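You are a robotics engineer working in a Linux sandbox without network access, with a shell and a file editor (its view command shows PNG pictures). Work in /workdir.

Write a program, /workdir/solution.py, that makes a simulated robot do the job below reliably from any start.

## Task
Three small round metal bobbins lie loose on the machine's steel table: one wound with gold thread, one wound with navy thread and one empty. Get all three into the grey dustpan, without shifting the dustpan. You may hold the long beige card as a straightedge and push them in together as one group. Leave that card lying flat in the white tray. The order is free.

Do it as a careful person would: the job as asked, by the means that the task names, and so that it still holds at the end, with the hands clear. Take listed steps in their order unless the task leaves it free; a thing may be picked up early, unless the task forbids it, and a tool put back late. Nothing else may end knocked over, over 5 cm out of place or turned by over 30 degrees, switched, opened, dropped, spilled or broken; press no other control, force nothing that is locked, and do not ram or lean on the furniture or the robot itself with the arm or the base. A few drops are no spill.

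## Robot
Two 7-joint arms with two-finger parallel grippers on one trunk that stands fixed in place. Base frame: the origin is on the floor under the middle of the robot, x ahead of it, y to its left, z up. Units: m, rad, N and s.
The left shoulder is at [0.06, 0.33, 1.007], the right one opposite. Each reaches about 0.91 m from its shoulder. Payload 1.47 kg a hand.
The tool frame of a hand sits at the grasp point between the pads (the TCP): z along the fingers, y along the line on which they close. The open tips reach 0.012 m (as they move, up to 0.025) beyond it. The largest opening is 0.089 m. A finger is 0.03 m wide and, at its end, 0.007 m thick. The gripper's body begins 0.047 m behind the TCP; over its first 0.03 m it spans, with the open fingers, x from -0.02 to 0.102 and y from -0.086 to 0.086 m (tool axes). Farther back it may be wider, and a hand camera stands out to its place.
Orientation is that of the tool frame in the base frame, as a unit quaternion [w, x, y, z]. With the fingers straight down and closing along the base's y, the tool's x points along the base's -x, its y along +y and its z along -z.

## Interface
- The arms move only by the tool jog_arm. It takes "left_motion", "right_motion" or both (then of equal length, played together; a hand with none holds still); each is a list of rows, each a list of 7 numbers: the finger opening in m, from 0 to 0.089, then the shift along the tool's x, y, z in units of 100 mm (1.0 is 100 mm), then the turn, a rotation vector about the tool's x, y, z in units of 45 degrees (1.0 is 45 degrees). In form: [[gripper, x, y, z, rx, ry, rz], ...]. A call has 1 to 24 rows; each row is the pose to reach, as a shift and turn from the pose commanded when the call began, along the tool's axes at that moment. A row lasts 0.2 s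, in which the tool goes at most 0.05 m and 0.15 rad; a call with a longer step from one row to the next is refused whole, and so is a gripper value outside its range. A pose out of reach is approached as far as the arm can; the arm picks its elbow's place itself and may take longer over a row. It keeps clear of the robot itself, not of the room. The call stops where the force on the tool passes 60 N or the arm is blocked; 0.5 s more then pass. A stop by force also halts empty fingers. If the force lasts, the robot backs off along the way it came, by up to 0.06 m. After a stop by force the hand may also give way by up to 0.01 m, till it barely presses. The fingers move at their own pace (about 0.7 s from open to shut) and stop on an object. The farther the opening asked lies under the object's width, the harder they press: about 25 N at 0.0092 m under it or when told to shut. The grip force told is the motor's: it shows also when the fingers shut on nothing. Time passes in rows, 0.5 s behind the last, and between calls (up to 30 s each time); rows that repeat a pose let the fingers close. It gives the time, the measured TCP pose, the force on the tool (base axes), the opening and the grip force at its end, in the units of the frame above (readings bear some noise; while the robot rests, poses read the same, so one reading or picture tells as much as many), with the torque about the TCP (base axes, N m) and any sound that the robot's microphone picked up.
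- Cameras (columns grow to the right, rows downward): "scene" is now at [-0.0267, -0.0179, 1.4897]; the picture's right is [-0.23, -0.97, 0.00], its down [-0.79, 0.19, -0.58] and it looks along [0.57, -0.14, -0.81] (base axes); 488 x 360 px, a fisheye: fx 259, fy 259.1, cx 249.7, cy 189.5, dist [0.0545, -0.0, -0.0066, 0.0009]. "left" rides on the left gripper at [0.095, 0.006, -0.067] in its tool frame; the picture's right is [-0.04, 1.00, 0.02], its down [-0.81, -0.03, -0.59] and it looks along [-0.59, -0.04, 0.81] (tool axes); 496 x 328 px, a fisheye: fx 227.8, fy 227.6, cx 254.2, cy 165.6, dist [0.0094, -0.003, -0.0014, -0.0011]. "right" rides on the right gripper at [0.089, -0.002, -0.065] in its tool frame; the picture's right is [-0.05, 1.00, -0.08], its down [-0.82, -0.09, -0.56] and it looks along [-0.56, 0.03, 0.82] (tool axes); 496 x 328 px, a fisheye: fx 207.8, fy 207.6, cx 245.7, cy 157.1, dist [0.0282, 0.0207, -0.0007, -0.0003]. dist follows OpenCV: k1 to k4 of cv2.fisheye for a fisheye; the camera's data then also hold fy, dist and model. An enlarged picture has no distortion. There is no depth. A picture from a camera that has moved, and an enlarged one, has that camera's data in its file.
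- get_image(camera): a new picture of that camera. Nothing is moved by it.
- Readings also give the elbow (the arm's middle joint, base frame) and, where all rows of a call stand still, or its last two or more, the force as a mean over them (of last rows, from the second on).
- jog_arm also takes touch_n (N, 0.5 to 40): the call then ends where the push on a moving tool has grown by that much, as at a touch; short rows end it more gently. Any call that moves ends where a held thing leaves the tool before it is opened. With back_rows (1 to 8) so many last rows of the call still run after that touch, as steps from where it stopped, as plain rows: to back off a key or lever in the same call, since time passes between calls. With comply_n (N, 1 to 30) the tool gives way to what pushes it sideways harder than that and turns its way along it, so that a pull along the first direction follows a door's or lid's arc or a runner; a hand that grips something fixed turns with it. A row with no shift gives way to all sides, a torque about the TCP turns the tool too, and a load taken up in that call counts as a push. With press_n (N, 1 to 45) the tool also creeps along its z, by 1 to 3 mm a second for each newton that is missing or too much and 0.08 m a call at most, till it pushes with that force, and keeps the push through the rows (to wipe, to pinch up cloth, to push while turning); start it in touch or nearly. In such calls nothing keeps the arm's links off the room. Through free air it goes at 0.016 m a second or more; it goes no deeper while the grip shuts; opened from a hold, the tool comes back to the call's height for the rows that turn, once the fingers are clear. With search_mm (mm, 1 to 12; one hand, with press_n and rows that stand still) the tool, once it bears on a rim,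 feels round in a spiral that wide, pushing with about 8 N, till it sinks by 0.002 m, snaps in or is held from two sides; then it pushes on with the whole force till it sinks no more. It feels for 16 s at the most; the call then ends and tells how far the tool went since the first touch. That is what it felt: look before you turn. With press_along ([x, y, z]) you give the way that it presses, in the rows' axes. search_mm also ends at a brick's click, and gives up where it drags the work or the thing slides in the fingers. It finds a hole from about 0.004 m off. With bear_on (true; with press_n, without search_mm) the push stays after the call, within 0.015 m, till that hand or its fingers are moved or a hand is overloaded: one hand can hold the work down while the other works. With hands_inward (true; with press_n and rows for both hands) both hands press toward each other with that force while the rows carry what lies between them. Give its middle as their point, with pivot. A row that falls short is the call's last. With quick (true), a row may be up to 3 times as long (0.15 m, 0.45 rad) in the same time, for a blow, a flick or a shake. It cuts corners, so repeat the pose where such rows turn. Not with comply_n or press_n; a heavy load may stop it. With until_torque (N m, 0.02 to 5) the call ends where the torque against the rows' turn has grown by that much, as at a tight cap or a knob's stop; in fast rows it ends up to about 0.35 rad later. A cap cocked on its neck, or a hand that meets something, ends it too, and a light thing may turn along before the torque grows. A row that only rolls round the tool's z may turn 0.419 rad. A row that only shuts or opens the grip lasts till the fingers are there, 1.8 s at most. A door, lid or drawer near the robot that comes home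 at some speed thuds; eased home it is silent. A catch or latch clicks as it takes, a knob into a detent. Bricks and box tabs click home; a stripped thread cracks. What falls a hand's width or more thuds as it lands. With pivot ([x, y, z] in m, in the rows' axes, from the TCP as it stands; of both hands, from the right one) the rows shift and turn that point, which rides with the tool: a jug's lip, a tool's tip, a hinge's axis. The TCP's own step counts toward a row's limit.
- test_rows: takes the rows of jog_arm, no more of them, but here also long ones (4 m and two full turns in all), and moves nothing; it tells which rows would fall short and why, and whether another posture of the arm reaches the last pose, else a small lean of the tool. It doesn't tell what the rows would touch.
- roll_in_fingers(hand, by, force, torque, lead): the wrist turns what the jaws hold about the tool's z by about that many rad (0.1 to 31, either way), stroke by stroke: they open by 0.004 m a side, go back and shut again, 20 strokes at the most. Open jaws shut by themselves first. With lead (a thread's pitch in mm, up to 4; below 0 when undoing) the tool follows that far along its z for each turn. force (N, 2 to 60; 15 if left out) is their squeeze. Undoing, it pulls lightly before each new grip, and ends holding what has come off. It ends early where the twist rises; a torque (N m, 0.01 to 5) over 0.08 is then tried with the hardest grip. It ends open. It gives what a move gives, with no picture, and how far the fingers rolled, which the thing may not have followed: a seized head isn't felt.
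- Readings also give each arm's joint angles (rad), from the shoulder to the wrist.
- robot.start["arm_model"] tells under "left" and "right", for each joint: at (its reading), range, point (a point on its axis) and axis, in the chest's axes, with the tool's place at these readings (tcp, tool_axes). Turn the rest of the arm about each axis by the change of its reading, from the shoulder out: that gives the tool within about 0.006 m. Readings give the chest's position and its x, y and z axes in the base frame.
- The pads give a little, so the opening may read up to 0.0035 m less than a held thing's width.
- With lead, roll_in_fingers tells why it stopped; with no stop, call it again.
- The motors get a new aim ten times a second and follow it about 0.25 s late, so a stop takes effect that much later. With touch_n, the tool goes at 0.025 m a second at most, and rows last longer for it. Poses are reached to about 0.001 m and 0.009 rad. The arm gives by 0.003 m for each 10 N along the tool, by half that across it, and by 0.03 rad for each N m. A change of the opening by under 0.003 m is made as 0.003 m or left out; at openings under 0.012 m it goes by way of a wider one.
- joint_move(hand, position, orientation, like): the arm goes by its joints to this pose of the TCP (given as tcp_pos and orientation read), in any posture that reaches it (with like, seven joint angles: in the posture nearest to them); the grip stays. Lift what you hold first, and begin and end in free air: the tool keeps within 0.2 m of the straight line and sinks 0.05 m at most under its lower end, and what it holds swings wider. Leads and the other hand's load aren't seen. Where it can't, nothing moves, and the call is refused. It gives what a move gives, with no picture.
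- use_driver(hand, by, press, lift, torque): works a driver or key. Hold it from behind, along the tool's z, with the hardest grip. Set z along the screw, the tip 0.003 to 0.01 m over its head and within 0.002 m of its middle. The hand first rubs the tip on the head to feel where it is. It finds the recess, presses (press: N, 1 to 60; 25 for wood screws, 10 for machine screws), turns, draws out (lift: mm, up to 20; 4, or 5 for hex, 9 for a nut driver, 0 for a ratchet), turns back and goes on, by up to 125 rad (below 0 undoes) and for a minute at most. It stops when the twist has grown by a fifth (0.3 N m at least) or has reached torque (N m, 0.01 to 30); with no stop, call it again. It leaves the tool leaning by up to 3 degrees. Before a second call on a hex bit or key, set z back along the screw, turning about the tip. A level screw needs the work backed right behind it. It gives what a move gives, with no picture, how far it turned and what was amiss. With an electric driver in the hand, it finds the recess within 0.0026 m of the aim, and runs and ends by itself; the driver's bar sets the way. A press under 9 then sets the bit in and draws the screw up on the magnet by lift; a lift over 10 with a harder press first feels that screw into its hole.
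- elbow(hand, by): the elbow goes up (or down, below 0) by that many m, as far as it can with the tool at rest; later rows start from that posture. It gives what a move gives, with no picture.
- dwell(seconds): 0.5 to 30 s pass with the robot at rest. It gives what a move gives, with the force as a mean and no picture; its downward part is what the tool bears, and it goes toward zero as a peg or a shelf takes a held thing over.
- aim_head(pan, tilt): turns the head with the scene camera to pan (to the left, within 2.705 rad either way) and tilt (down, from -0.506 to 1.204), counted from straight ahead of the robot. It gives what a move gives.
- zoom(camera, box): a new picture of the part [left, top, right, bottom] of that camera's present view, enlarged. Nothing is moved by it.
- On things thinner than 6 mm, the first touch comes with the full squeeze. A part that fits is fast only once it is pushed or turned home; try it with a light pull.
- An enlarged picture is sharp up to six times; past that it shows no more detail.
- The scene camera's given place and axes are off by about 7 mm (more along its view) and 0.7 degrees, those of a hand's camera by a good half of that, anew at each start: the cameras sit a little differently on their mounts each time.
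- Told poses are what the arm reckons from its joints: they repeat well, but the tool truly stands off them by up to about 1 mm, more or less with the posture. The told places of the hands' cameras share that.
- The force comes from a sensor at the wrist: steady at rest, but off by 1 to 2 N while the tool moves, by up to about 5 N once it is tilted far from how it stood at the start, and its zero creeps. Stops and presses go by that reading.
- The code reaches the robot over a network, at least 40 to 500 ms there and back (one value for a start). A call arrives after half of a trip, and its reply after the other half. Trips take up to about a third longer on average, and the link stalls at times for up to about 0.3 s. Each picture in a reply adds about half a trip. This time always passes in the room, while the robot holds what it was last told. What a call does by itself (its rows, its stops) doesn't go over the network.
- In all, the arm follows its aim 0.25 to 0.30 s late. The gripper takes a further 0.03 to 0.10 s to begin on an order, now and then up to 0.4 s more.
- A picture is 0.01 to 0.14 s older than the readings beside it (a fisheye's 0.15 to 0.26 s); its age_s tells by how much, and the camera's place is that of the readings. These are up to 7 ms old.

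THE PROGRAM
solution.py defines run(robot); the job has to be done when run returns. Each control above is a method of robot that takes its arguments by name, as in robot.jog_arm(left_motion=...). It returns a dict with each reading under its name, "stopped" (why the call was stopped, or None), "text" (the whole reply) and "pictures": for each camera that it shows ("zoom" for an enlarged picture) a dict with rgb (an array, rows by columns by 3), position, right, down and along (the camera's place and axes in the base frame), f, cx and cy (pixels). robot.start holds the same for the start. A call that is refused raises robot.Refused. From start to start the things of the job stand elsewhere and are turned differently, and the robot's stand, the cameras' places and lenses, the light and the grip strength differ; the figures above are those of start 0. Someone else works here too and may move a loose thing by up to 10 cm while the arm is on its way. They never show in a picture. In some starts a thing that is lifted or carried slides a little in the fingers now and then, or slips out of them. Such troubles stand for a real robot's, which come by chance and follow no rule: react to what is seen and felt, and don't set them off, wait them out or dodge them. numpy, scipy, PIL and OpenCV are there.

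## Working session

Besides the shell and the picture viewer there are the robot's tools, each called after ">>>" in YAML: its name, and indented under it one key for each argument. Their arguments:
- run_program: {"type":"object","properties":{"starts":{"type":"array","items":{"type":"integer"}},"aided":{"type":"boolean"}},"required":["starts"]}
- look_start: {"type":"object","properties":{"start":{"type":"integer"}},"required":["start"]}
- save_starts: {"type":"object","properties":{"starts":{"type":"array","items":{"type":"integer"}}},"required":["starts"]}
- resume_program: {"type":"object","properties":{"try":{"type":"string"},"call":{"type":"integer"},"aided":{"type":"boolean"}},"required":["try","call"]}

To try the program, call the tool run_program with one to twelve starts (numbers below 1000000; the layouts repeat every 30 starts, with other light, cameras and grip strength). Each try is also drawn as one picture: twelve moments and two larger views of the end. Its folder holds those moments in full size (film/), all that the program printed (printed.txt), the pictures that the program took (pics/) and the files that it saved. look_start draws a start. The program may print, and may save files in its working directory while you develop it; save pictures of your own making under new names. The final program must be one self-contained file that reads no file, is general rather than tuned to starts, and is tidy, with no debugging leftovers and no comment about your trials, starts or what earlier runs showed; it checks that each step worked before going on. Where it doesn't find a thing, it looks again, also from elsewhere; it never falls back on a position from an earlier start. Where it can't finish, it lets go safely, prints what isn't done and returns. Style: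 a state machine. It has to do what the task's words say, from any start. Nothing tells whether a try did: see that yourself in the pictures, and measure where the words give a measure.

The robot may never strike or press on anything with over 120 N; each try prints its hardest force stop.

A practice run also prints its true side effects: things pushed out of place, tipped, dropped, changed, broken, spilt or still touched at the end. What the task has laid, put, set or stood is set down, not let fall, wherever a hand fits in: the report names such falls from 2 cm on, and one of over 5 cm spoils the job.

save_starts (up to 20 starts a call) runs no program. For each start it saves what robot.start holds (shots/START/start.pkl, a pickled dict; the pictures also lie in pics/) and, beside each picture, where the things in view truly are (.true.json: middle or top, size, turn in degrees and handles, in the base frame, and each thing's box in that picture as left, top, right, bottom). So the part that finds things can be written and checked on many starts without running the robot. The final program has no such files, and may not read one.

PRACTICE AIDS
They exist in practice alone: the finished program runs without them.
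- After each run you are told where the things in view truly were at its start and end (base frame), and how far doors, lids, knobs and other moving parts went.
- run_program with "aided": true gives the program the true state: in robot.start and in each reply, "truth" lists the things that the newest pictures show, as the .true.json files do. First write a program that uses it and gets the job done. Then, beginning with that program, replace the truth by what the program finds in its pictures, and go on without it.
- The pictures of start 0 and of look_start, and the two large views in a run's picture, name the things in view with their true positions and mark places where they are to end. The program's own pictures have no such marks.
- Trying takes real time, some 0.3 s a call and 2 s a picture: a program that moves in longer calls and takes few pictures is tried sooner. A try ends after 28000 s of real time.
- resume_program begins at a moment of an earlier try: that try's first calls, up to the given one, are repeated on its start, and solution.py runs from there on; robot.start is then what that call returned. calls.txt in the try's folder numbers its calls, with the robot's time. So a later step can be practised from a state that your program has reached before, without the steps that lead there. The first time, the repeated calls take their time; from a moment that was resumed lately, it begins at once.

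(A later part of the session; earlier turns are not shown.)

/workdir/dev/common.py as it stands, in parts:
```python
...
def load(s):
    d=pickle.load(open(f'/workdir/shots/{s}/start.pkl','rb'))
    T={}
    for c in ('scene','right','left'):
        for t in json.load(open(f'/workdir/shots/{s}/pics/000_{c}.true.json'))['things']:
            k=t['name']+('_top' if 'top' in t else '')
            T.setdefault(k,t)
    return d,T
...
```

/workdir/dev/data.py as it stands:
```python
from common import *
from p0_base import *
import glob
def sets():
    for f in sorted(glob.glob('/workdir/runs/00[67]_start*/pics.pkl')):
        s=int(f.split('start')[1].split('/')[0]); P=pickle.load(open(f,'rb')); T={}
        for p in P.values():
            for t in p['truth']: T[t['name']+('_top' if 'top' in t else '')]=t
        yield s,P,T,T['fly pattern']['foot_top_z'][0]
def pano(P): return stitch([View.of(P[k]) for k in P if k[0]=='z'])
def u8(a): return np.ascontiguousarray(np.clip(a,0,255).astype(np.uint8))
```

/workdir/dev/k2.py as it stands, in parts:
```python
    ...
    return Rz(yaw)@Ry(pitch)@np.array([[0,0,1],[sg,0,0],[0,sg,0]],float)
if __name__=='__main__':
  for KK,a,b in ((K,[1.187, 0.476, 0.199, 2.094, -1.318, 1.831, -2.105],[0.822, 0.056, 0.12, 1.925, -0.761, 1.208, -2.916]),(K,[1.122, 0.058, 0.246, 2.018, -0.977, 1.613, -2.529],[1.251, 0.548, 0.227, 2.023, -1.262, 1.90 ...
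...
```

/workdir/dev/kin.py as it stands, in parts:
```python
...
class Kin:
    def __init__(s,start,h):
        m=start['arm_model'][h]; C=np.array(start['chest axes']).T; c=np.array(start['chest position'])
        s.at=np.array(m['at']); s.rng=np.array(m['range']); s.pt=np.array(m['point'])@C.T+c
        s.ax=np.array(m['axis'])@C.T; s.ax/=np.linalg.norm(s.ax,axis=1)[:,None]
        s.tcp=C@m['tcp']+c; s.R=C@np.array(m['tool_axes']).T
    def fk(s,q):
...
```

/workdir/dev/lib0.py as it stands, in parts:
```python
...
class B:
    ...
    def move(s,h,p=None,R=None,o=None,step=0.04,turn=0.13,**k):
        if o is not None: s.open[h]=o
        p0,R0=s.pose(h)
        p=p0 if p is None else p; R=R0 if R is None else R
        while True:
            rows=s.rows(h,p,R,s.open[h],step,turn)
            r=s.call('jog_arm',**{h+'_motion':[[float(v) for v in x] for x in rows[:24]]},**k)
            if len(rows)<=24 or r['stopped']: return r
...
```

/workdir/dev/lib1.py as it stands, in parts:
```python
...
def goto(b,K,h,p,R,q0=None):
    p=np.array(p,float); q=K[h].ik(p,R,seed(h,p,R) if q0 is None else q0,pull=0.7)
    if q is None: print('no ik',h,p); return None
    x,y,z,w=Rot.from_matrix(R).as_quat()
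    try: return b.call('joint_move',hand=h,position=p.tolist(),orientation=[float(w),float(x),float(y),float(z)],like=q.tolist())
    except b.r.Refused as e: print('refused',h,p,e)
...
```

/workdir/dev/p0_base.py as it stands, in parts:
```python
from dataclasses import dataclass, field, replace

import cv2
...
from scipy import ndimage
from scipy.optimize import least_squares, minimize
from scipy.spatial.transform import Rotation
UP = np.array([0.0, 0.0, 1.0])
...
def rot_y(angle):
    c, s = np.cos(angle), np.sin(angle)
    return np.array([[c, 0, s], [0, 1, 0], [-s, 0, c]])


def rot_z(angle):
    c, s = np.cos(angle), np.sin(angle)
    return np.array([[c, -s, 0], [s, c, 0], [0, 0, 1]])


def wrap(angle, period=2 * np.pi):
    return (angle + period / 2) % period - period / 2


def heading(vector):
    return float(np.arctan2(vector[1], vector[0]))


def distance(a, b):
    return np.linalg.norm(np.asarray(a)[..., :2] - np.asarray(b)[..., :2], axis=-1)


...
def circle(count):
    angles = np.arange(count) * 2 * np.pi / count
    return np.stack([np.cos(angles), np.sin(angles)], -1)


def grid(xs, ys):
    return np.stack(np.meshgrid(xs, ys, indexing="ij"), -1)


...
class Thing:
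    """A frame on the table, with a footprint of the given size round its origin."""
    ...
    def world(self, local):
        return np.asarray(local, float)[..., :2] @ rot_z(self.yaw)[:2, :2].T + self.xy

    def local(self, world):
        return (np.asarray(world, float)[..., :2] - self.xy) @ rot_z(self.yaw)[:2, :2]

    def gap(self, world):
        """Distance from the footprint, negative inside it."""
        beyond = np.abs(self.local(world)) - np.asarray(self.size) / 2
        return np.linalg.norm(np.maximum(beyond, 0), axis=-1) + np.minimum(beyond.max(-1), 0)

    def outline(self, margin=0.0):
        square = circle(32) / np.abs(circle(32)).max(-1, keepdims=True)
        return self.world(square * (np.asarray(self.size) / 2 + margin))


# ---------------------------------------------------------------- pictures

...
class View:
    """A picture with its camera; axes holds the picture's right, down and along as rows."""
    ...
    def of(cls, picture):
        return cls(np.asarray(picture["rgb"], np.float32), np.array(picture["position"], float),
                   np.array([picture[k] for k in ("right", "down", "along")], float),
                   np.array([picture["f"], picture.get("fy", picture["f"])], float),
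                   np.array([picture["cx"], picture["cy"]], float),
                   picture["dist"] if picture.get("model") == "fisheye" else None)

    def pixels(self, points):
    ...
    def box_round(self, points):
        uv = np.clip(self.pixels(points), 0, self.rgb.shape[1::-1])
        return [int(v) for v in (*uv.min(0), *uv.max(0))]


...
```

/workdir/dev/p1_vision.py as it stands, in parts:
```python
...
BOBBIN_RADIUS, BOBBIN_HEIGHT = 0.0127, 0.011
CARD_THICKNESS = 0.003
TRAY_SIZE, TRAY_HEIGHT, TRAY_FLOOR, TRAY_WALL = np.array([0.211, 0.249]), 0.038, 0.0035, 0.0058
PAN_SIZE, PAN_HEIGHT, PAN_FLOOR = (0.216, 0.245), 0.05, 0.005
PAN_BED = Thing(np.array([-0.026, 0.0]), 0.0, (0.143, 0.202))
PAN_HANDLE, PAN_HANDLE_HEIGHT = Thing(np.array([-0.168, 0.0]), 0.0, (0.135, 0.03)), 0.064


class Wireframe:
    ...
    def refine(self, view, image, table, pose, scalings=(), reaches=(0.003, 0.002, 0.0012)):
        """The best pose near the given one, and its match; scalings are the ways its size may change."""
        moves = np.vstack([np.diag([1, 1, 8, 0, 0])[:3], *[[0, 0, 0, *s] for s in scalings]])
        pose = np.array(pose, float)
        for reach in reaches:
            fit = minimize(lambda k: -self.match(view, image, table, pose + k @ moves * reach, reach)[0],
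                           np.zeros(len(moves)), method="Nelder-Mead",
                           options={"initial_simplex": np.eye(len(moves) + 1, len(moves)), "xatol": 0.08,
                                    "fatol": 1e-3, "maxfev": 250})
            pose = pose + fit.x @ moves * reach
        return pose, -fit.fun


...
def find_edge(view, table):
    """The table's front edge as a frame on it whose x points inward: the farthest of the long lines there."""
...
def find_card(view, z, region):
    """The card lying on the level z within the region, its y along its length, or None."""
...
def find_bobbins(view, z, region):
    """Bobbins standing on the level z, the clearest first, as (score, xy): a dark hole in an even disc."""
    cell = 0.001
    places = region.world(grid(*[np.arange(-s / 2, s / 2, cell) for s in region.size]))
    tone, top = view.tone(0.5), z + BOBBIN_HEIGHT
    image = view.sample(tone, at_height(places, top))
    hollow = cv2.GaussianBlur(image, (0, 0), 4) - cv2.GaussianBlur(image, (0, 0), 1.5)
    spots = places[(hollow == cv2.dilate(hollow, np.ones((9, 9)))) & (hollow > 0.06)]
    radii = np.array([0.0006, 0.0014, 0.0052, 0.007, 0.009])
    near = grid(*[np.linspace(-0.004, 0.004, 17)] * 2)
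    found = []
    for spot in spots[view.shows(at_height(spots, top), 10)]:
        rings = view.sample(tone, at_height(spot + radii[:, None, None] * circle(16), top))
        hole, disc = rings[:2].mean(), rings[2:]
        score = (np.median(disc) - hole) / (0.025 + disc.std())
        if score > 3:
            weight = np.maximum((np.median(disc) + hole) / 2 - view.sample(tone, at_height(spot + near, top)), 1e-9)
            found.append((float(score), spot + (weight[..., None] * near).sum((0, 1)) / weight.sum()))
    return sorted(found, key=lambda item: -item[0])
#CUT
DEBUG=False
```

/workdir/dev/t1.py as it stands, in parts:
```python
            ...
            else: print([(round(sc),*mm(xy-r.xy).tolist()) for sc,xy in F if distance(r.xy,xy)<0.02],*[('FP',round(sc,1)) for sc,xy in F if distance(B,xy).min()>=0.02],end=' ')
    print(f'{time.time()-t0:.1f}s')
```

View /workdir/runs/005_start0/film.png

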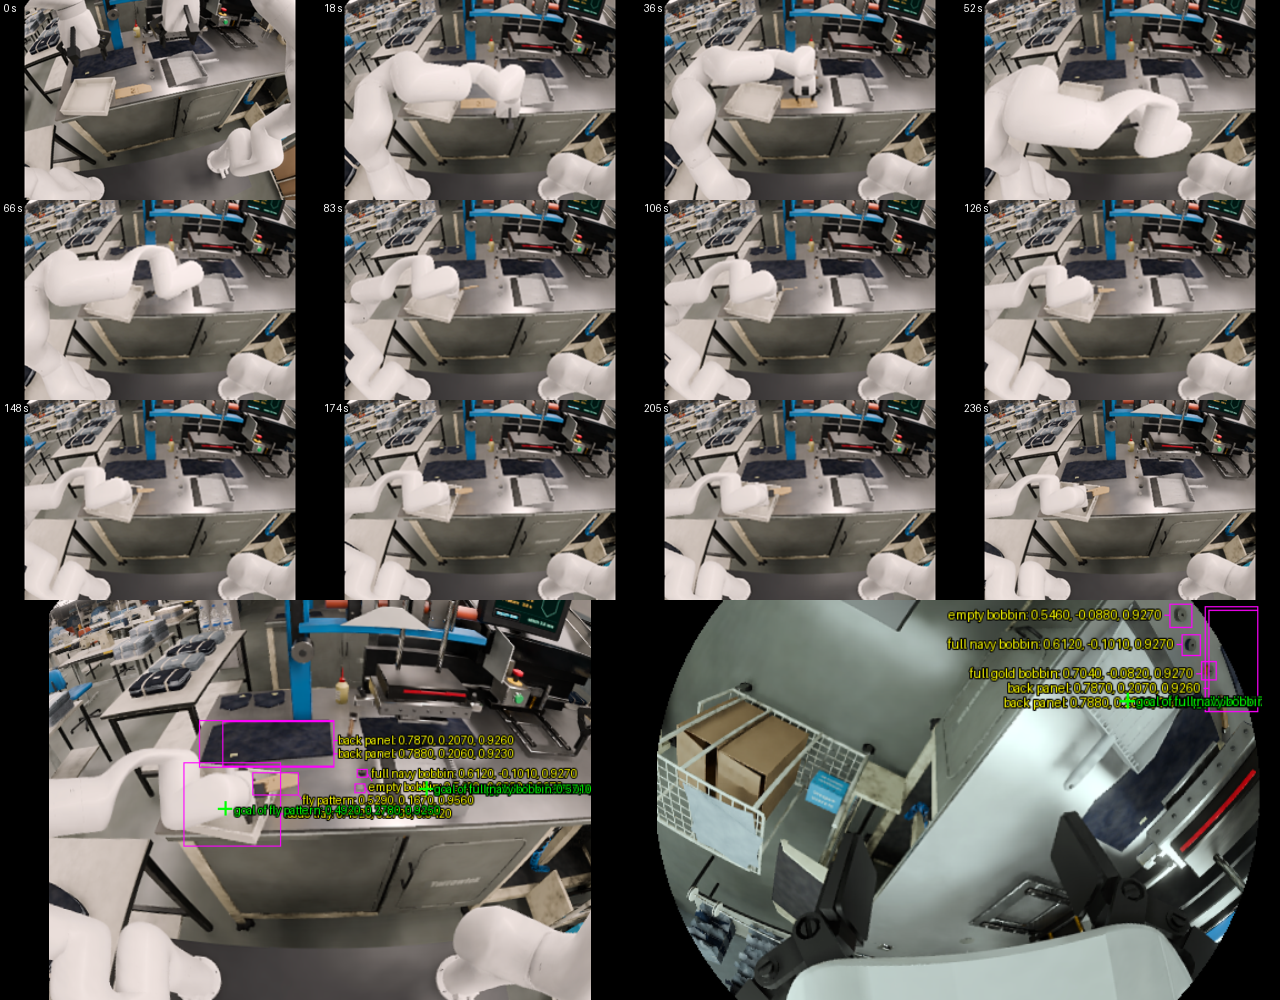

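```bash
cd /workdir/dev && cat > p2_motion.py <<'E'
from p1_vision import *
#CUT

# ---------------------------------------------------------------- the arms

DOWN = np.diag([-1.0, 1.0, -1.0])                               # fingers down, closing along y
LEVEL = np.array([[0.0, 0, 1], [-1, 0, 0], [0, -1, 0]])         # fingers along x, one over the other
SAFE_HEIGHT = 0.12                                              # of the TCP over the table, for moves by the joints
TOUCH = 3.0


class Setback(Exception):
    """A step didn't work out."""


def tip_reach(opening):
    """How far the fingertips stand beyond the TCP."""
    return np.interp(opening, [0.025, 0.04, 0.06, 0.089], [0.024, 0.023, 0.020, 0.012])


@dataclass
class Pose:
    position: np.ndarray
    axes: np.ndarray
    opening: float

    @classmethod
    def standing(cls, xy, z, axes, opening):
        """The pose with the fingertips round xy and their lowest corner at the height z."""
        tips = at_height(xy, z + 0.015 * abs(axes[2, 0]))
        return cls(tips - tip_reach(opening) * axes[:, 2], axes, opening)

    def shifted(self, vector):
        return replace(self, position=self.position + vector)

    def backed(self, length):
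        return self.shifted(-length * self.axes[:, 2])

    def at_height(self, z):
        return replace(self, position=at_height(self.position, z))

    def tip_height(self):
        return self.position[2] + tip_reach(self.opening) * self.axes[2, 2] - 0.015 * abs(self.axes[2, 0])

    def hull(self):
        """Points on the outside of the fingers, the gripper's body, its camera and the wrist."""
        half, tip = self.opening / 2, tip_reach(self.opening)
        profile = [(half, tip), (half + 0.007, tip), (half + 0.012, tip - 0.02), (half + 0.02, tip - 0.04)]
        points = [(x, side * y, z) for x in (-0.015, 0, 0.015) for side in (-1, 1) for y, z in profile]
        points += [(x, y * (half + 0.042), z) for y in np.linspace(-1, 1, 7)
                   for z, xs in ((-0.047, np.linspace(-0.02, 0.102, 7)), (-0.11, (-0.04, 0.04))) for x in xs]
        points += [(0.115, y, z) for y in (-0.03, 0.03) for z in (-0.07, -0.11)]
        points += [(x, y, z) for x, y in 0.05 * circle(8) for z in (-0.16, -0.21, -0.26)]
        return np.array(points) @ self.axes.T + self.position


def interpolate(poses, step, turn=0.12):
    """The poses after the first one, with so many between them that none is over step or turn from the last."""
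    result = []
    for a, b in zip(poses, poses[1:]):
        shift, twist = b.position - a.position, Rotation.from_matrix(a.axes.T @ b.axes).as_rotvec()
        count = 1 + int(max(np.linalg.norm(shift) / step, np.linalg.norm(twist) / turn))
        result += [Pose(a.position + k * shift, a.axes @ Rotation.from_rotvec(k * twist).as_matrix(), b.opening)
                   for k in np.arange(1, count + 1) / count]
    return result


class Chain:
    """The kinematics of one arm, in the base frame."""

    def __init__(self, start, hand):
        model, chest, origin = start["arm_model"][hand], np.array(start["chest axes"]), start["chest position"]
        self.zero, self.limits = np.array(model["at"]), np.array(model["range"]).T
        self.points, self.axes = np.array(model["point"]) @ chest + origin, np.array(model["axis"]) @ chest
        self.axes /= np.linalg.norm(self.axes, axis=1, keepdims=True)
        self.tcp, self.tool = np.array(model["tcp"]) @ chest + origin, (np.array(model["tool_axes"]) @ chest).T

    def forward(self, joints):
        """The tool's position and axes, and the Jacobian."""
        turn, shift, points, axes = np.eye(3), np.zeros(3), [], []
        turns = Rotation.from_rotvec(self.axes * (joints - self.zero)[:, None]).as_matrix()
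        for point, axis, own in zip(self.points, self.axes, turns):
            points.append(turn @ point + shift)
            axes.append(turn @ axis)
            turn, shift = turn @ own, shift + turn @ (point - own @ point)
        position = turn @ self.tcp + shift
        return position, turn @ self.tool, np.hstack([np.cross(axes, position - points), 0.3 * np.array(axes)]).T

    def solve(self, pose, joints, upright=False):
        """Joint angles near the given ones that reach the pose with a bent elbow, or None."""
        joints = np.array(joints, float)
        for attempt in range(40):
            position, axes, jacobian = self.forward(joints)
            error = np.r_[pose.position - position, 0.3 * Rotation.from_matrix(pose.axes @ axes.T).as_rotvec()]
            settling = upright and attempt < 10
            if np.linalg.norm(error) < 5e-4 and not settling:
                return joints if joints[3] > 0.7 else None
            inverse = jacobian.T @ np.linalg.inv(jacobian @ jacobian.T + 1e-4 * np.eye(6))
            wish = -0.7 * settling * joints * (np.arange(7) == 2)
            change = inverse @ (error - jacobian @ wish) + wish
            joints = np.clip(joints + change / max(1, np.abs(change).max() / 0.4), *(self.limits + [[0.12], [-0.12]]))
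        return None

    def follow(self, joints, poses):
        """The joint angles after jogging through the poses from the given ones, or None."""
        for pose in interpolate([Pose(*self.forward(joints)[:2], 0.0), *poses], 0.025, 0.1):
            before, joints = joints, self.solve(pose, joints)
            if joints is None or np.abs(joints - before).max() > 0.6:
                return None
        return joints


class Arm:
    def __init__(self, robot, hand):
        self.robot, self.hand, self.reading = robot, hand, dict(robot.start)
        self.side = 1 if hand == "left" else -1
        self.chain = Chain(robot.start, hand)
        self.rest = Pose(np.array([0.27, 0.59 * self.side, 1.2]), rot_z(2.05 * self.side) @ DOWN, 0.05)
        self.holding = False
        self.camera_error = None                                # of the camera's told place, in the tool frame
        camera, pose = View.of(robot.start["pictures"][hand]), self.pose
        self.camera = replace(camera, position=(camera.position - pose.position) @ pose.axes,
                              axes=camera.axes @ pose.axes)

    @property
    def pose(self):
        axes = Rotation.from_quat(np.roll(self.reading[f"{self.hand}_orientation"], -1)).as_matrix()
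        return Pose(np.array(self.reading[f"{self.hand}_tcp_pos"]), axes, self.reading[f"{self.hand}_opening"])

    @property
    def joints(self):
        return np.array(self.reading[f"{self.hand}_joint angles"])

    def call(self, control, **arguments):
        try:
            reply = getattr(self.robot, control)(**arguments)
        except self.robot.Refused as refusal:
            raise Setback(f"{control} was refused: {refusal}") from None
        self.reading.update(reply)
        return reply

    def posture(self, pose):
        """Joint angles for the pose with the elbow up, from which jogs stay off the joints' limits, or None."""
        bearing = heading(pose.position - self.chain.points[1])
        if pose.axes[2, 2] > -0.7:
            seed = [1.2, 0.4, 0, 2.1, -1.3, 1.8, 1.05]
        else:
            seed = [-self.side * bearing, 0.4, 0, 1.5, 0, 1.3, wrap(self.side * (heading(pose.axes[:, 0]) - bearing))]
        return self.chain.solve(pose, seed, upright=True)

    def reaches(self, poses):
        """Whether the arm can travel to the first pose and jog on through the others."""
        joints = self.posture(poses[0])
        return joints is not None and self.chain.follow(joints, poses) is not None

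    def sweep(self, pose):
        """The hand's poses on its way to the given one by the joints."""
        return [Pose(*self.chain.forward(joints)[:2], self.pose.opening)
                for joints in np.linspace(self.joints, self.posture(pose), 25)]

    def travel(self, pose):
        orientation = np.roll(Rotation.from_matrix(pose.axes).as_quat(), 1)
        reply = self.call("joint_move", hand=self.hand, position=pose.position.tolist(),
                          orientation=orientation.tolist(), like=self.posture(pose).tolist())
        if reply["stopped"]:
            raise Setback(reply["stopped"])

    def jog(self, poses, step=0.035, turn=0.12, **options):
        """Moves through the poses on straight lines. Returns whether a touch that was asked for ended the move."""
        path = interpolate([self.pose, *poses], step, turn)
        for first in range(0, len(path), 24):
            part, base = path[first:first + 24], self.pose
            rows = [np.r_[0.0 if self.holding else np.clip(pose.opening, 0, 0.089),
                          (pose.position - base.position) @ base.axes / 0.1,
                          Rotation.from_matrix(base.axes.T @ pose.axes).as_rotvec() / (np.pi / 4)].tolist()
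                    for pose in part]
            stopped = self.call("jog_arm", **{f"{self.hand}_motion": rows}, **options)["stopped"]
            if stopped and "as much as was asked" in stopped:
                return True
            if stopped:
                raise Setback(stopped)
            off = Rotation.from_matrix(self.pose.axes.T @ part[-1].axes).magnitude()
            if np.linalg.norm(self.pose.position - part[-1].position) > 0.008 or off > 0.06:
                raise Setback(f"the {self.hand} hand fell short of its aim")
        return False

    def feel(self, *poses, step=0.003):
        return self.jog(poses, step, 0.03, touch_n=TOUCH)

    def shut(self):
        """Shuts the fingers and returns the width that stays between them."""
        self.holding = True
        self.jog([self.pose] * 3)
        return self.pose.opening

    def open(self, *openings):
        self.holding = False
        self.jog([replace(self.pose, opening=opening) for opening in openings])

    def look(self, centre, radius):
        """An enlarged picture of a level disc, with the camera's place corrected as far as it is known."""
        pose = self.pose
        camera = replace(self.camera, position=pose.position + pose.axes @ self.camera.position,
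                         axes=self.camera.axes @ pose.axes.T)
        box = camera.box_round(centre + at_height(radius * circle(12), 0.0))
        view = View.of(self.call("zoom", camera=self.hand, box=box)["pictures"]["zoom"])
        if self.camera_error is not None:
            view.position -= pose.axes @ self.camera_error
        return view

    def calibrate(self, sightings):
        """Works out the camera's error from (tool axes, camera's place, point seen) of one point, seen from
        several sides. Returns where the point is."""
        blocks = []
        for axes, camera, point in sightings:
            ray = point - camera
            blocks.append(np.c_[np.eye(2), np.c_[np.eye(2), -ray[:2] / ray[2]] @ axes])
        system = np.vstack([*blocks, 0.15 * np.eye(5)[2:]])
        seen = np.concatenate([*(point[:2] for _, _, point in sightings), np.zeros(3)])
        solution = np.linalg.lstsq(system, seen, rcond=None)[0]
        if DEBUG: print('calib', self.hand, (solution*1000).round(1), ((system @ solution - seen)*1000).round(1)[:-3])
        if np.abs(system @ solution - seen)[:-3].max() > 0.004:
            raise Setback("the thing wasn't in the same place in all pictures")
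        self.camera_error = solution[2:]
        return solution[:2]
#CUT
E
python3 - <<'E'
import sys; sys.path.insert(0,'/workdir/dev')
from common import *
d,T=load(0)
np.set_printoptions(precision=3,suppress=True)
for h in ('left','right'):
    m=d['arm_model'][h]; print(np.array(m['point'])+d['chest position']); print(np.array(m['range']).T)
for k,v in T.items(): print(k,v)
E
```

```text
[[0.06  0.33  1.007]
 [0.06  0.33  1.007]
 [0.013 0.372 1.293]
 [0.055 0.343 1.304]
 [0.307 0.172 1.479]
 [0.307 0.172 1.479]
 [0.37  0.129 1.382]]
[[-3.054 -2.025 -3.054 -0.052 -3.054 -1.658 -3.054]
 [ 3.054  2.059  3.054  3.159  3.054  3.107  3.054]]
[[ 0.06  -0.33   1.007]
 [ 0.06  -0.33   1.007]
 [ 0.026 -0.409  1.287]
 [ 0.065 -0.377  1.301]
 [ 0.301 -0.201  1.493]
 [ 0.301 -0.201  1.493]
 [ 0.36  -0.153  1.396]]
[[-3.054 -2.025 -3.054 -0.052 -3.054 -1.658 -3.054]
 [ 3.054  2.059  3.054  3.159  3.054  3.107  3.054]]
full gold bobbin {'name': 'full gold bobbin', 'centre': [0.704, -0.082, 0.927], 'size': [0.026, 0.025, 0.011], 'yaw': 27.0, 'tilt': 0, 'foot_top_z': [0.922, 0.933]}
dustpan_top {'name': 'dustpan', 'top': [0.571, -0.294, 0.927], 'size': [0.143, 0.202], 'yaw': 88.0}
empty bobbin {'name': 'empty bobbin', 'centre': [0.546, -0.088, 0.927], 'size': [0.026, 0.025, 0.011], 'yaw': 70.0, 'tilt': 0, 'foot_top_z': [0.922, 0.933], 'box': [226, 135, 235, 144]}
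full navy bobbin {'name': 'full navy bobbin', 'centre': [0.612, -0.101, 0.927], 'size': [0.026, 0.025, 0.011], 'yaw': 129.0, 'tilt': 0, 'foot_top_z': [0.922, 0.933], 'box': [226, 122, 235, 129]}
fly pattern {'name': 'fly pattern', 'centre': [0.483, 0.026, 0.923], 'size': [0.062, 0.19, 0.003], 'yaw': 2.0, 'tilt': 0, 'foot_top_z': [0.922, 0.925], 'box': [162, 152, 229, 178]}
issue tray_top {'name': 'issue tray', 'top': [0.492, 0.264, 0.925], 'size': [0.205, 0.245], 'yaw': -14.0}
issue tray {'name': 'issue tray', 'centre': [0.492, 0.264, 0.942], 'size': [0.217, 0.256, 0.039], 'yaw': -14.0, 'tilt': 0, 'foot_top_z': [0.922, 0.961], 'box': [63, 138, 165, 209]}
dustpan {'name': 'dustpan', 'centre': [0.57, -0.331, 0.954], 'size': [0.343, 0.245, 0.064], 'yaw': 88.0, 'tilt': 0, 'foot_top_z': [0.922, 0.985], 'handles': [[0.567, -0.45, 0.971]], 'box': [243, 91, 353, 160]}
```

```bash
cd /workdir/dev && python3 - <<'E'
s=open('p0_base.py').read()
s=s.replace("from dataclasses import dataclass, field, replace\n","from dataclasses import dataclass, replace\nfrom enum import Enum, auto\n").replace("least_squares, minimize","minimize")
old=s[s.index("    def outline("):s.index("# ---------------------------------------------------------------- pictures")]
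s=s.replace(old,'''    def part(self, local, size, yaw=0.0):
        return Thing(self.world(local), self.yaw + yaw, size)

    def outline(self):
        square = grid(*[np.linspace(-0.5, 0.5, 17)] * 2)
        return self.world(square[np.abs(square).max(-1) == 0.5] * self.size)


''')
open('p0_base.py','w').write(s)
s=open('p1_vision.py').read()
s=s.replace('''PAN_BED = Thing(np.array([-0.026, 0.0]), 0.0, (0.143, 0.202))
PAN_HANDLE, PAN_HANDLE_HEIGHT = Thing(np.array([-0.168, 0.0]), 0.0, (0.135, 0.03)), 0.064
''','''PAN_BED = Thing(np.array([-0.026, 0.0]), 0.0, (0.143, 0.202)) #DEV
''')
s=s.replace('''    return sorted(found, key=lambda item: -item[0])
''','''    found.sort(key=lambda item: -item[0])
    return [item for k, item in enumerate(found) if all(distance(item[1], xy) > 0.02 for _, xy in found[:k])]
''')
open('p1_vision.py','w').write(s)
E
cat > p3_plan.py <<'E'
from p2_motion import *
#CUT

# ---------------------------------------------------------------- planning

BARE_DEPTH = 0.22           # bare steel from the table's front edge to the cloth
MACHINE_DEPTH = 0.335       # from the front edge to where the machine hangs over the table
BOBBIN_OPENING, RELEASE_OPENING = 0.048, 0.04
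CARRY_HEIGHT = 0.016
CARD_ANGLE, CARD_INSET = np.radians(30), 0.018      # how the card lies on the table's edge to be taken
CARD_BITE = 0.018                                   # how far the fingers reach onto its faces


def clearance(points, obstacles):
    """The least distance of points from obstacles, each a footprint with the height of its top."""
    return min(np.maximum(thing.gap(points), points[..., 2] - top).min() for thing, top in obstacles)


def hulls(poses):
    return np.vstack([pose.hull() for pose in poses])


def cheapest(options, works):
    """Of (cost, option) pairs, the option of least cost that works, or None."""
    return next((option for _, option in sorted(options, key=lambda pair: pair[0])[:120] if works(option)), None)


def pitched(yaw, degrees):
    return rot_z(yaw) @ rot_y(np.radians(degrees)) @ LEVEL


@dataclass
class Bench:
    """What lies where on the table, and the moves that fit between it."""
    table: float
    edge: Thing
    pan: Thing
    tray: Thing
    card: Thing = None
    bobbins: tuple = ()

    def region(self):
        return self.edge.part([0.13, -0.05], (0.4, 1.3))

    def floor(self, xy):
        """The height of what a thing at xy lies on."""
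        return self.table + PAN_FLOOR * (self.pan.gap(xy) < 0) + TRAY_FLOOR * (self.tray.gap(xy) < 0)

    def in_pan(self, xy):
        return self.pan.gap(xy) < 0 and self.pan.local(xy)[0] < 0.032

    def loose_bobbins(self):
        return [xy for xy in self.bobbins if not self.in_pan(xy)]

    def add_bobbins(self, view):
        """Takes in the bobbins that a view shows; the hole in the dustpan's handle isn't one."""
        hole = view.points(view.pixels(at_height(self.pan.world([-0.22, 0]), self.table + 0.06)),
                           self.table + BOBBIN_HEIGHT)
        for score, xy in find_bobbins(view, self.table, self.region()):
            if DEBUG and score > 4: print((round(score), *(xy*1000).astype(int).tolist()), end=' ')
            known = any(distance(xy, other) < 0.02 for other in self.bobbins)
            printed = self.card is not None and self.card.gap(xy) < 0 and score < 12
            if score > 6 and distance(xy, hole) > 0.03 and self.edge.local(xy)[0] > 0 and not known and not printed:
                self.bobbins = (*self.bobbins, xy)[:3]

    def fixtures(self):
        """The machine and the walls of the tray and the dustpan, as obstacles."""
        parts = [(self.edge.part([MACHINE_DEPTH + 0.5, 0], (1.0, 3.0)), 0.7),
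                 (self.pan.part([-0.1, 0], (0.016, PAN_SIZE[1])), PAN_HEIGHT),
                 (self.pan.part([-0.168, 0], (0.135, 0.03)), 0.064)]
        width, length = self.tray.size
        for side in (-0.5, 0.5):
            parts += [(self.tray.part([side * (width - TRAY_WALL), 0], (TRAY_WALL, length)), TRAY_HEIGHT),
                      (self.tray.part([0, side * (length - TRAY_WALL)], (width, TRAY_WALL)), TRAY_HEIGHT)]
            parts += [(self.pan.part([x + 0.018, side * 0.24], (0.036, 0.008)),
                       np.interp(x, [-0.055, 0.098], [PAN_HEIGHT, 0.007])) for x in np.arange(-0.108, 0.1, 0.036)]
        return [(thing, self.table + height) for thing, height in parts]

    def bobbin_obstacles(self, but=(0.0, 0.0)):
        return [(Thing(xy, 0.0, (0.023, 0.023)), self.floor(xy) + BOBBIN_HEIGHT)
                for xy in self.bobbins if distance(xy, but) > 0.018]

    def card_obstacles(self):
        return [(self.card, self.table + CARD_THICKNESS)] if self.card else []

    def furniture(self):
        return self.fixtures() + [(self.edge.part([0.5, 0], (1.0, 3.0)), self.table)]

    def room(self, xy):
        """How far places on the table are from the tray, the dustpan, the bobbins and the cloth."""
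        things = [self.tray, self.pan, self.pan.part([-0.168, 0], (0.135, 0.03)),
                  *(thing for thing, _ in self.bobbin_obstacles())]
        return np.min([BARE_DEPTH - self.edge.local(xy)[..., 0], *(thing.gap(xy) for thing in things)], 0)

    def bare_spots(self):
        """Places of bare table in front of the robot, the roomiest first."""
        spots = self.edge.world(grid(np.arange(0.05, 0.17, 0.02), np.arange(-0.3, 0.1, 0.02))).reshape(-1, 2)
        room = np.min([self.room(spots), self.edge.local(spots)[:, 0],
                       *(thing.gap(spots) for thing, _ in self.card_obstacles())], 0)
        return spots[np.argsort(-room)[:12]]

    def viewpoints(self, arm, point, length):
        """Poses that aim the tool at a point from that far: from three sides first, then from others."""
        bearing, poses = heading(point - arm.chain.points[0]), []
        for roll in np.linspace(-2.1, 2.1, 7):
            options = [(lean, Pose(point, rot_z(bearing) @ rot_y(-lean) @ rot_z(np.pi + roll) @ DOWN,
                                   arm.pose.opening).backed(length / np.cos(lean))) for lean in (0, 0.2, 0.35, 0.5)]
            pose = cheapest(options, lambda p: clearance(p.hull(), self.fixtures()) > 0.015 and arm.reaches([p]))
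            poses += [pose] if pose else []
        return [poses[k] for k in dict.fromkeys([len(poses) // 2, 0, len(poses) - 1, *range(len(poses))]) if poses]

    def bobbin_grip(self, arm, xy, spoilt=()):
        """The poses over and at a bobbin with most room for the hand, or None. Spoilt headings are left out."""
        fixed, floor = self.fixtures() + self.bobbin_obstacles(but=xy), self.floor(xy)
        options = []
        for yaw in np.radians(np.arange(0, 360, 10)):
            for lean in (0, 0.17, -0.17, 0.33, -0.33):
                pose = Pose.standing(xy, floor + 0.001, rot_z(yaw) @ rot_y(lean) @ DOWN, BOBBIN_OPENING)
                poses = [pose.backed(0.09 / np.cos(lean)), pose]
                points = hulls([*poses, pose.backed(0.03)])
                outward = (pose.position - arm.chain.points[0])[:2] @ pose.axes[:2, 2] >= 0
                fresh = all(abs(wrap(yaw - bad, np.pi)) > 0.4 for bad in spoilt)
                if outward and fresh and clearance(points, fixed) > 0.001:
                    room = min(clearance(points, fixed), 0.025) + min(clearance(points, fixed + self.card_obstacles()), 0.01)
                    options.append((0.03 * abs(lean) - room - 0.001 * pose.axes[1, 0] * arm.side, poses))
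        return cheapest(options, arm.reaches)

    def pan_spots(self):
        """Free places in the dustpan, each with the ways that lead there: straight, by the mouth, over a side."""
        spots = [(-0.03, -0.055), (-0.03, 0.055), (-0.03, 0.0), (0.012, -0.03), (0.012, 0.03)]
        ways = [[], [(0.15, 0.0)]]
        for side in (-1, 1):
            across = [(0.07, 0.175 * side), (0.07, 0.06 * side)]
            ways += [across, [(-0.15, 0.175 * side), *across]]
        return [[self.pan.world([*way, spot]) for way in ways] for spot in spots
                if all(distance(self.pan.world(spot), xy) > 0.042 for xy in self.bobbins if self.in_pan(xy))]

    def bobbin_carry(self, arm, joints, start, xy, spots):
        """Poses that take the bobbin at xy, as low as can be, to over the first of the spots in reach, or None."""
        obstacles = self.fixtures() + self.bobbin_obstacles(but=xy)
        start = replace(start, opening=2 * BOBBIN_RADIUS)
        yaw, lean = heading(-start.axes[:, 0]), np.arcsin(start.axes[2, 0])
        for ways in spots:
            options = []
            for way, turn in ((way, turn) for way in ways for turn in (0, -0.7, 0.7, -1.4, 1.4)):
                corners = np.vstack([xy, way])
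                lengths = np.r_[0, np.cumsum(distance(corners[1:], corners[:-1]))]
                poses = [Pose.standing(corner, self.table + CARRY_HEIGHT,
                                       rot_z(yaw + k * turn) @ rot_y((1 - k) * lean) @ DOWN, start.opening)
                         for corner, k in zip(corners, lengths / lengths[-1])]
                poses = poses[:1] + interpolate(poses, 0.025, 0.11)
                points = np.array([pose.hull() for pose in poses])
                lifts = np.max([np.where(thing.gap(points) < 0.02, top + 0.006 - points[..., 2], 0).max(1)
                                for thing, top in obstacles], 0)
                lifts = ndimage.maximum_filter1d(np.maximum(lifts, 0), 3)
                if lifts.max() < 0.08 and (self.edge.local(way[:-1])[:, 0] > 0.03).all():
                    poses = [pose.shifted(lift * UP) for pose, lift in zip(poses, lifts)]
                    options.append((20 * lifts.max() + lengths[-1] + 0.02 * abs(turn), poses))
            path = cheapest(options, lambda poses: arm.chain.follow(joints, poses) is not None)
            if path:
                return path
        return None

    def face_grip(self, card):
        """The poses, from above, that end with the fingers round an overhanging card's faces; or None."""
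        card = replace(card, yaw=wrap(card.yaw - CARD_ANGLE, np.pi) + CARD_ANGLE)
        for along in (0.04, 0.05, 0.06):
            tips = at_height(card.world([CARD_BITE - card.size[0] / 2, along]), self.table + CARD_THICKNESS / 2)
            grip = Pose(tips, pitched(card.yaw, 0), 0.03).backed(tip_reach(0.0))
            before = grip.backed(0.04)
            above = replace(before.shifted(SAFE_HEIGHT * UP), axes=pitched(card.yaw, 28))
            if clearance(hulls(interpolate([above, before, grip], 0.02)), self.furniture()) > 0.004:
                return [above, before, grip]
        return None

    def card_carry(self, card, grip):
        """For a card taken with that grip: the poses to over the tray, the pose in which its far edge stands
        on the tray's floor, and the poses in which the lower finger lets its near edge down."""
        tray = replace(self.tray, yaw=wrap(self.tray.yaw - 0.7, np.pi) + 0.7)
        floor, yaw = self.table + TRAY_FLOOR, heading(grip.axes[:, 2])
        along, _, middle = (at_height(card.xy, self.table) - grip.position) @ grip.axes
        width, inward, far = card.size[0], rot_z(self.edge.yaw)[:, 0], 0.065
        standing = Pose(at_height(tray.world([far, along]), floor), pitched(tray.yaw, 55), 0.0).backed(middle + width / 2)
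        carry = [Pose(grip.position + ahead * inward + up * UP, pitched(yaw, degrees), 0.0)
                 for ahead, up, degrees in ((0, 0.01, 0), (0.025, 0.07, 15), (0.08, 0.125, 55))]
        release = []
        for behind, degrees in ((width - 0.009, 62), (width + 0.016, 68)):
            axes = pitched(tray.yaw, degrees)
            lower_tip = at_height(tray.world([far - behind, along]), floor + 0.008)
            release.append(Pose(lower_tip - 0.0275 * axes[:, 1], axes, 0.055).backed(tip_reach(0.055)))
        return [*carry, standing.at_height(carry[-1].position[2])], standing, release

    def can_stow(self, arm, card):
        """Whether the arm can take the card as it lies and lay it into the tray."""
        approach = self.face_grip(card)
        if approach is None:
            return False
        carry, standing, release = self.card_carry(card, approach[-1])
        return arm.reaches([*approach, *carry, standing, *release])

    def card_berth(self, arm):
        """Where on the table's edge the card is to overhang for the arm to take it, or None."""
        options = []
        for y in np.arange(-0.25, 0.3, 0.01):
            berth = self.edge.part([CARD_INSET, y], self.card.size, CARD_ANGLE)
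            room = min(self.room(berth.outline() + ahead * rot_z(self.edge.yaw)[:2, 0]).min() for ahead in (0, 0.025))
            if room > 0.005:
                options.append((0.05 * distance(berth.xy, self.card.xy) - min(room, 0.04), berth))
        return cheapest(options, lambda berth: self.can_stow(arm, berth))

    def card_slide(self, arm, berth):
        """The poses, from above, of two fingertips that press on the card and slide it to the berth; or None."""
        card, least = self.card, wrap(berth.yaw - self.card.yaw, np.pi)
        halts = self.edge.world(grid(np.arange(0.04, 0.15, 0.035), np.arange(-0.2, 0.25, 0.03))).reshape(-1, 2)
        tightest, routes = min(self.room(card.outline()).min(), 0.005) - 0.003, []
        for turn in (least, least - np.copysign(np.pi, least)):
            first, last = np.r_[card.xy, berth.yaw - turn], np.r_[berth.xy, berth.yaw]
            for stops in [[], *([np.r_[xy, first[2] + k * turn] for k in shares] for xy in halts
                                for shares in ([0], [0.5], [1], [0, 1]))]:
                corners = np.array([first, *stops, last])
                legs = np.linalg.norm(np.diff(corners, axis=0) * [1, 1, 0.1], axis=1)
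                steps = np.vstack([first, *(np.linspace(a, b, int(leg / 0.015) + 2)[1:]
                                            for a, b, leg in zip(corners, corners[1:], legs))])
                route = [Thing(step[:2], step[2], card.size) for step in steps]
                room = self.room(np.array([thing.outline() for thing in route])).min(1)
                if room.min() > tightest:
                    routes.append((legs.sum() + 5 * np.maximum(0.02 - room, 0).sum(), route))
        options = []
        for cost, route in sorted(routes, key=lambda pair: pair[0])[:12]:
            for flip in (0, np.pi):
                poses = [Pose.standing(thing.world([0.006, -0.02]), self.table + CARD_THICKNESS,
                                       rot_z(thing.yaw + flip) @ DOWN, 0.066) for thing in route]
                inward = at_height(arm.chain.points[0] - poses[0].position, 0.0)
                options.append((cost, [poses[0].at_height(self.table + SAFE_HEIGHT).shifted(0.06 * inward), *poses]))
        return cheapest(options, lambda poses: clearance(hulls(poses), self.fixtures()) > 0.004 and arm.reaches(poses))

    def edge_probe(self, arm, near):
        """The poses, from above, that lay the side of the fingers against the table's front edge; or None."""
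        options = []
        for offset in np.arange(-0.12, 0.13, 0.02):
            for flip in (0, np.pi):
                outside, inside = (Pose.standing(self.edge.world([x - 0.015, self.edge.local(near)[1] + offset]),
                                                 self.table - 0.01, rot_z(self.edge.yaw + flip) @ DOWN, 0.015)
                                   for x in (-0.03, 0.0))
                room = clearance(hulls([outside, inside]), self.fixtures() + self.card_obstacles())
                options.append((0.05 * abs(offset) - min(room, 0.015),
                                [outside.at_height(self.table + SAFE_HEIGHT), outside, inside]))
        return cheapest(options, arm.reaches)
#CUT
E
cat > t2.py <<'E'
from data import *
from p3_plan import *
import time,sys,types
np.set_printoptions(precision=3,suppress=True,linewidth=200)
EDGE={}
import os
if os.path.exists('edges.pkl'): EDGE=pickle.load(open('edges.pkl','rb'))
else:
    for s,P,T,z in sets():
        v=pano(P); e=find_edge(v,z); c=find_card(v,z,Thing(np.array([0.6,-0.05]),0,(0.52,1.1)))
        B=np.array([T[k]['centre'][:2] for k in T if 'bobbin' in k]); b=B[np.argmin(B[:,0])]
        F=np.array([xy for _,xy in find_bobbins(v,z,Thing(b,0,(.08,.08)))[:1]])
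        d=b-F[0]; e.xy=e.xy+d; EDGE[s]=(e,T,z)
    pickle.dump(EDGE,open('edges.pkl','wb'))
def mk(s):
    e,T,z=EDGE[s]; d,_=load(s%30); rob=types.SimpleNamespace(start=d)
    th=lambda t:Thing(np.array(t['centre'][:2]),wrap(np.radians(t['yaw']),np.pi),np.array(t['size'][:2]))
    t=T['dustpan_top']; pan=Thing(np.array(t['top'][:2]),np.radians(t['yaw'])).part([0.026,0],PAN_SIZE)
    return Bench(z,e,pan,th(T['issue tray']),th(T['fly pattern']),tuple(np.array(T[k]['centre'][:2]) for k in T if 'bobbin' in k)),Arm(rob,'left'),Arm(rob,'right')
def one(s):
    b,L,R=mk(s); o=f'{s} '; t0=time.time()
    for xy in sorted(b.bobbins,key=lambda xy:distance(xy,b.pan.world([.1,0]))):
        g=b.bobbin_grip(R,xy); a=R
        if g is None: a=L; g=b.bobbin_grip(L,xy); o+='L'
        if g is None: o+='NOGRIP '; continue
        c=b.bobbin_carry(a,a.posture(g[1]),g[1],xy,b.pan_spots() if a is R else [[p[None]] for p in b.bare_spots()])
        o+=f"[lean {np.degrees(np.arcsin(g[1].axes[2,0])):.0f} cl {clearance(g[1].hull(),b.fixtures()+b.bobbin_obstacles(xy))*1000:.0f} h {c and round((max(p.tip_height() for p in c)-b.table)*1000)}] "
        b.bobbins=tuple(q for q in b.bobbins if q is not xy)+((b.pan_spots()[0][0][-1]),)
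    o+=f'{time.time()-t0:.1f}s '; t0=time.time()
    be=b.card_berth(L)
    if be is None: return o+'NOBERTH'
    o+=f'berth {be.xy} room {b.room(be.outline()).min():.3f} {time.time()-t0:.1f}s '; t0=time.time()
    o+=' '.join(str((p:=b.card_slide(a,be)) and len(p)) for a in (L,R))+f' probe {b.edge_probe(L,be.xy) is not None} views {len(b.viewpoints(L,at_height(b.card.xy,b.table),0.17))} {time.time()-t0:.1f}s'
    return o
if __name__=='__main__':
    from multiprocessing import Pool
    for o in Pool(4).imap(one,[int(a) for a in sys.argv[1:]] or list(EDGE)): print(o,flush=True)
E
nproc; OMP_NUM_THREADS=1 python3 t2.py
```

```text
2
30 [lean 0 cl 35 h 16] [lean 0 cl 52 h 16] [lean -10 cl 23 h 16] 3.1s berth [0.426 0.008] room 0.048 0.1s 9 9 probe True views 7 4.3s
31 [lean 0 cl 55 h 16] [lean -10 cl 36 h 16] [lean 0 cl 73 h 16] 4.0s berth [0.421 0.104] room 0.052 0.1s 6 6 probe True views 7 4.8s
32 [lean 0 cl 26 h 16] [lean 0 cl 45 h 16] [lean 0 cl 57 h 16] 3.5s berth [0.431 0.029] room 0.047 0.1s 7 7 probe True views 7 5.0s
33 [lean 0 cl 45 h 16] [lean 0 cl 46 h 16] [lean 0 cl 25 h 16] 3.7s berth [ 0.452 -0.058] room 0.025 0.1s 6 6 probe True views 7 5.2s
34 [lean -10 cl 22 h 70] [lean -19 cl 10 h 70] [lean -19 cl 27 h 70] 4.3s berth [0.426 0.061] room 0.054 0.1s 8 8 probe True views 7 4.8s
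35 [lean 0 cl 40 h 16] [lean -10 cl 42 h 16] [lean -19 cl 55 h 16] 4.8s berth [0.46  0.131] room 0.058 0.1s 12 None probe True views 7 5.8s
36 [lean 0 cl 25 h 20] [lean 0 cl 35 h 16] [lean 0 cl 46 h 16] 3.8s berth [ 0.487 -0.031] room 0.051 0.1s 12 12 probe True views 7 4.7s
37 [lean 0 cl 35 h 16] [lean 0 cl 59 h 16] [lean -19 cl 24 h 16] 3.6s berth [0.421 0.049] room 0.053 0.1s 6 6 probe True views 7 4.6s
38 [lean 0 cl 55 h 16] [lean 0 cl 45 h 16] [lean 0 cl 32 h 16] 3.4s berth [ 0.483 -0.054] room 0.065 0.1s 8 8 probe True views 7 4.8s
39 [lean 0 cl 45 h 16] [lean -10 cl 40 h 16] [lean -10 cl 35 h 16] 4.0s berth [0.403 0.069] room 0.057 0.1s 11 11 probe True views 7 4.5s
40 [lean -10 cl 26 h 16] [lean 0 cl 86 h 16] [lean 0 cl 19 h 16] 3.6s berth [ 0.476 -0.058] room 0.042 0.1s None 15 probe True views 7 6.0s
41 [lean 0 cl 43 h 16] [lean -10 cl 40 h 16] [lean -10 cl 41 h 16] 4.1s berth [0.437 0.078] room 0.048 0.1s 6 6 probe True views 7 5.0s
42 [lean 0 cl 11 h 17] [lean 0 cl 30 h 16] [lean -10 cl 36 h 16] 3.7s berth [0.485 0.009] room 0.052 0.1s 12 12 probe True views 7 4.6s
43 [lean 0 cl 26 h 16] [lean 0 cl 55 h 16] [lean 0 cl 95 h 16] 3.5s berth [0.474 0.07 ] room 0.041 0.1s 6 6 probe True views 7 4.8s
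44 [lean -10 cl 26 h 16] [lean -10 cl 67 h 16] [lean -19 cl 13 h 34] 4.3s berth [0.477 0.048] room 0.040 0.1s 10 10 probe True views 7 4.6s
46 [lean 0 cl 29 h 70] [lean 0 cl 34 h 70] [lean -19 cl 18 h 70] 3.8s berth [0.457 0.004] room 0.053 0.1s 8 8 probe True views 7 4.6s
47 [lean 0 cl 27 h 16] [lean 0 cl 72 h 16] [lean 0 cl 62 h 16] 3.7s berth [ 0.421 -0.038] room 0.078 0.1s 15 15 probe True views 7 5.0s
48 [lean 0 cl 27 h 16] [lean 0 cl 25 h 16] [lean 0 cl 45 h 16] 3.6s berth [ 0.447 -0.073] room 0.044 0.1s 12 12 probe True views 7 5.1s
49 [lean 0 cl 23 h 16] [lean 0 cl 32 h 16] [lean -10 cl 62 h 16] 4.4s berth [0.436 0.063] room 0.047 0.1s 6 6 probe True views 7 5.0s
50 [lean 0 cl 28 h 16] [lean 0 cl 35 h 16] [lean 0 cl 55 h 16] 3.6s berth [0.473 0.06 ] room 0.046 0.1s 8 8 probe True views 7 4.8s
51 [lean -10 cl 39 h 16] [lean -10 cl 29 h 16] [lean 0 cl 19 h 44] 3.4s berth [0.417 0.012] room 0.042 0.1s 9 9 probe True views 7 5.0s
53 [lean -10 cl 33 h 16] [lean -19 cl 33 h 16] [lean 19 cl 2 h None] 5.8s berth [0.471 0.089] room 0.044 0.1s 7 7 probe True views 7 4.5s
54 [lean 0 cl 27 h 16] [lean 0 cl 45 h 16] [lean 0 cl 45 h 16] 3.7s berth [ 0.443 -0.052] room 0.042 0.1s 13 13 probe True views 7 4.3s
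57 [lean 10 cl 24 h 41] [lean -10 cl 30 h 30] [lean -19 cl 24 h 35] 4.3s berth [0.53 0.05] room 0.046 0.1s 9 9 probe True views 7 3.8s
```

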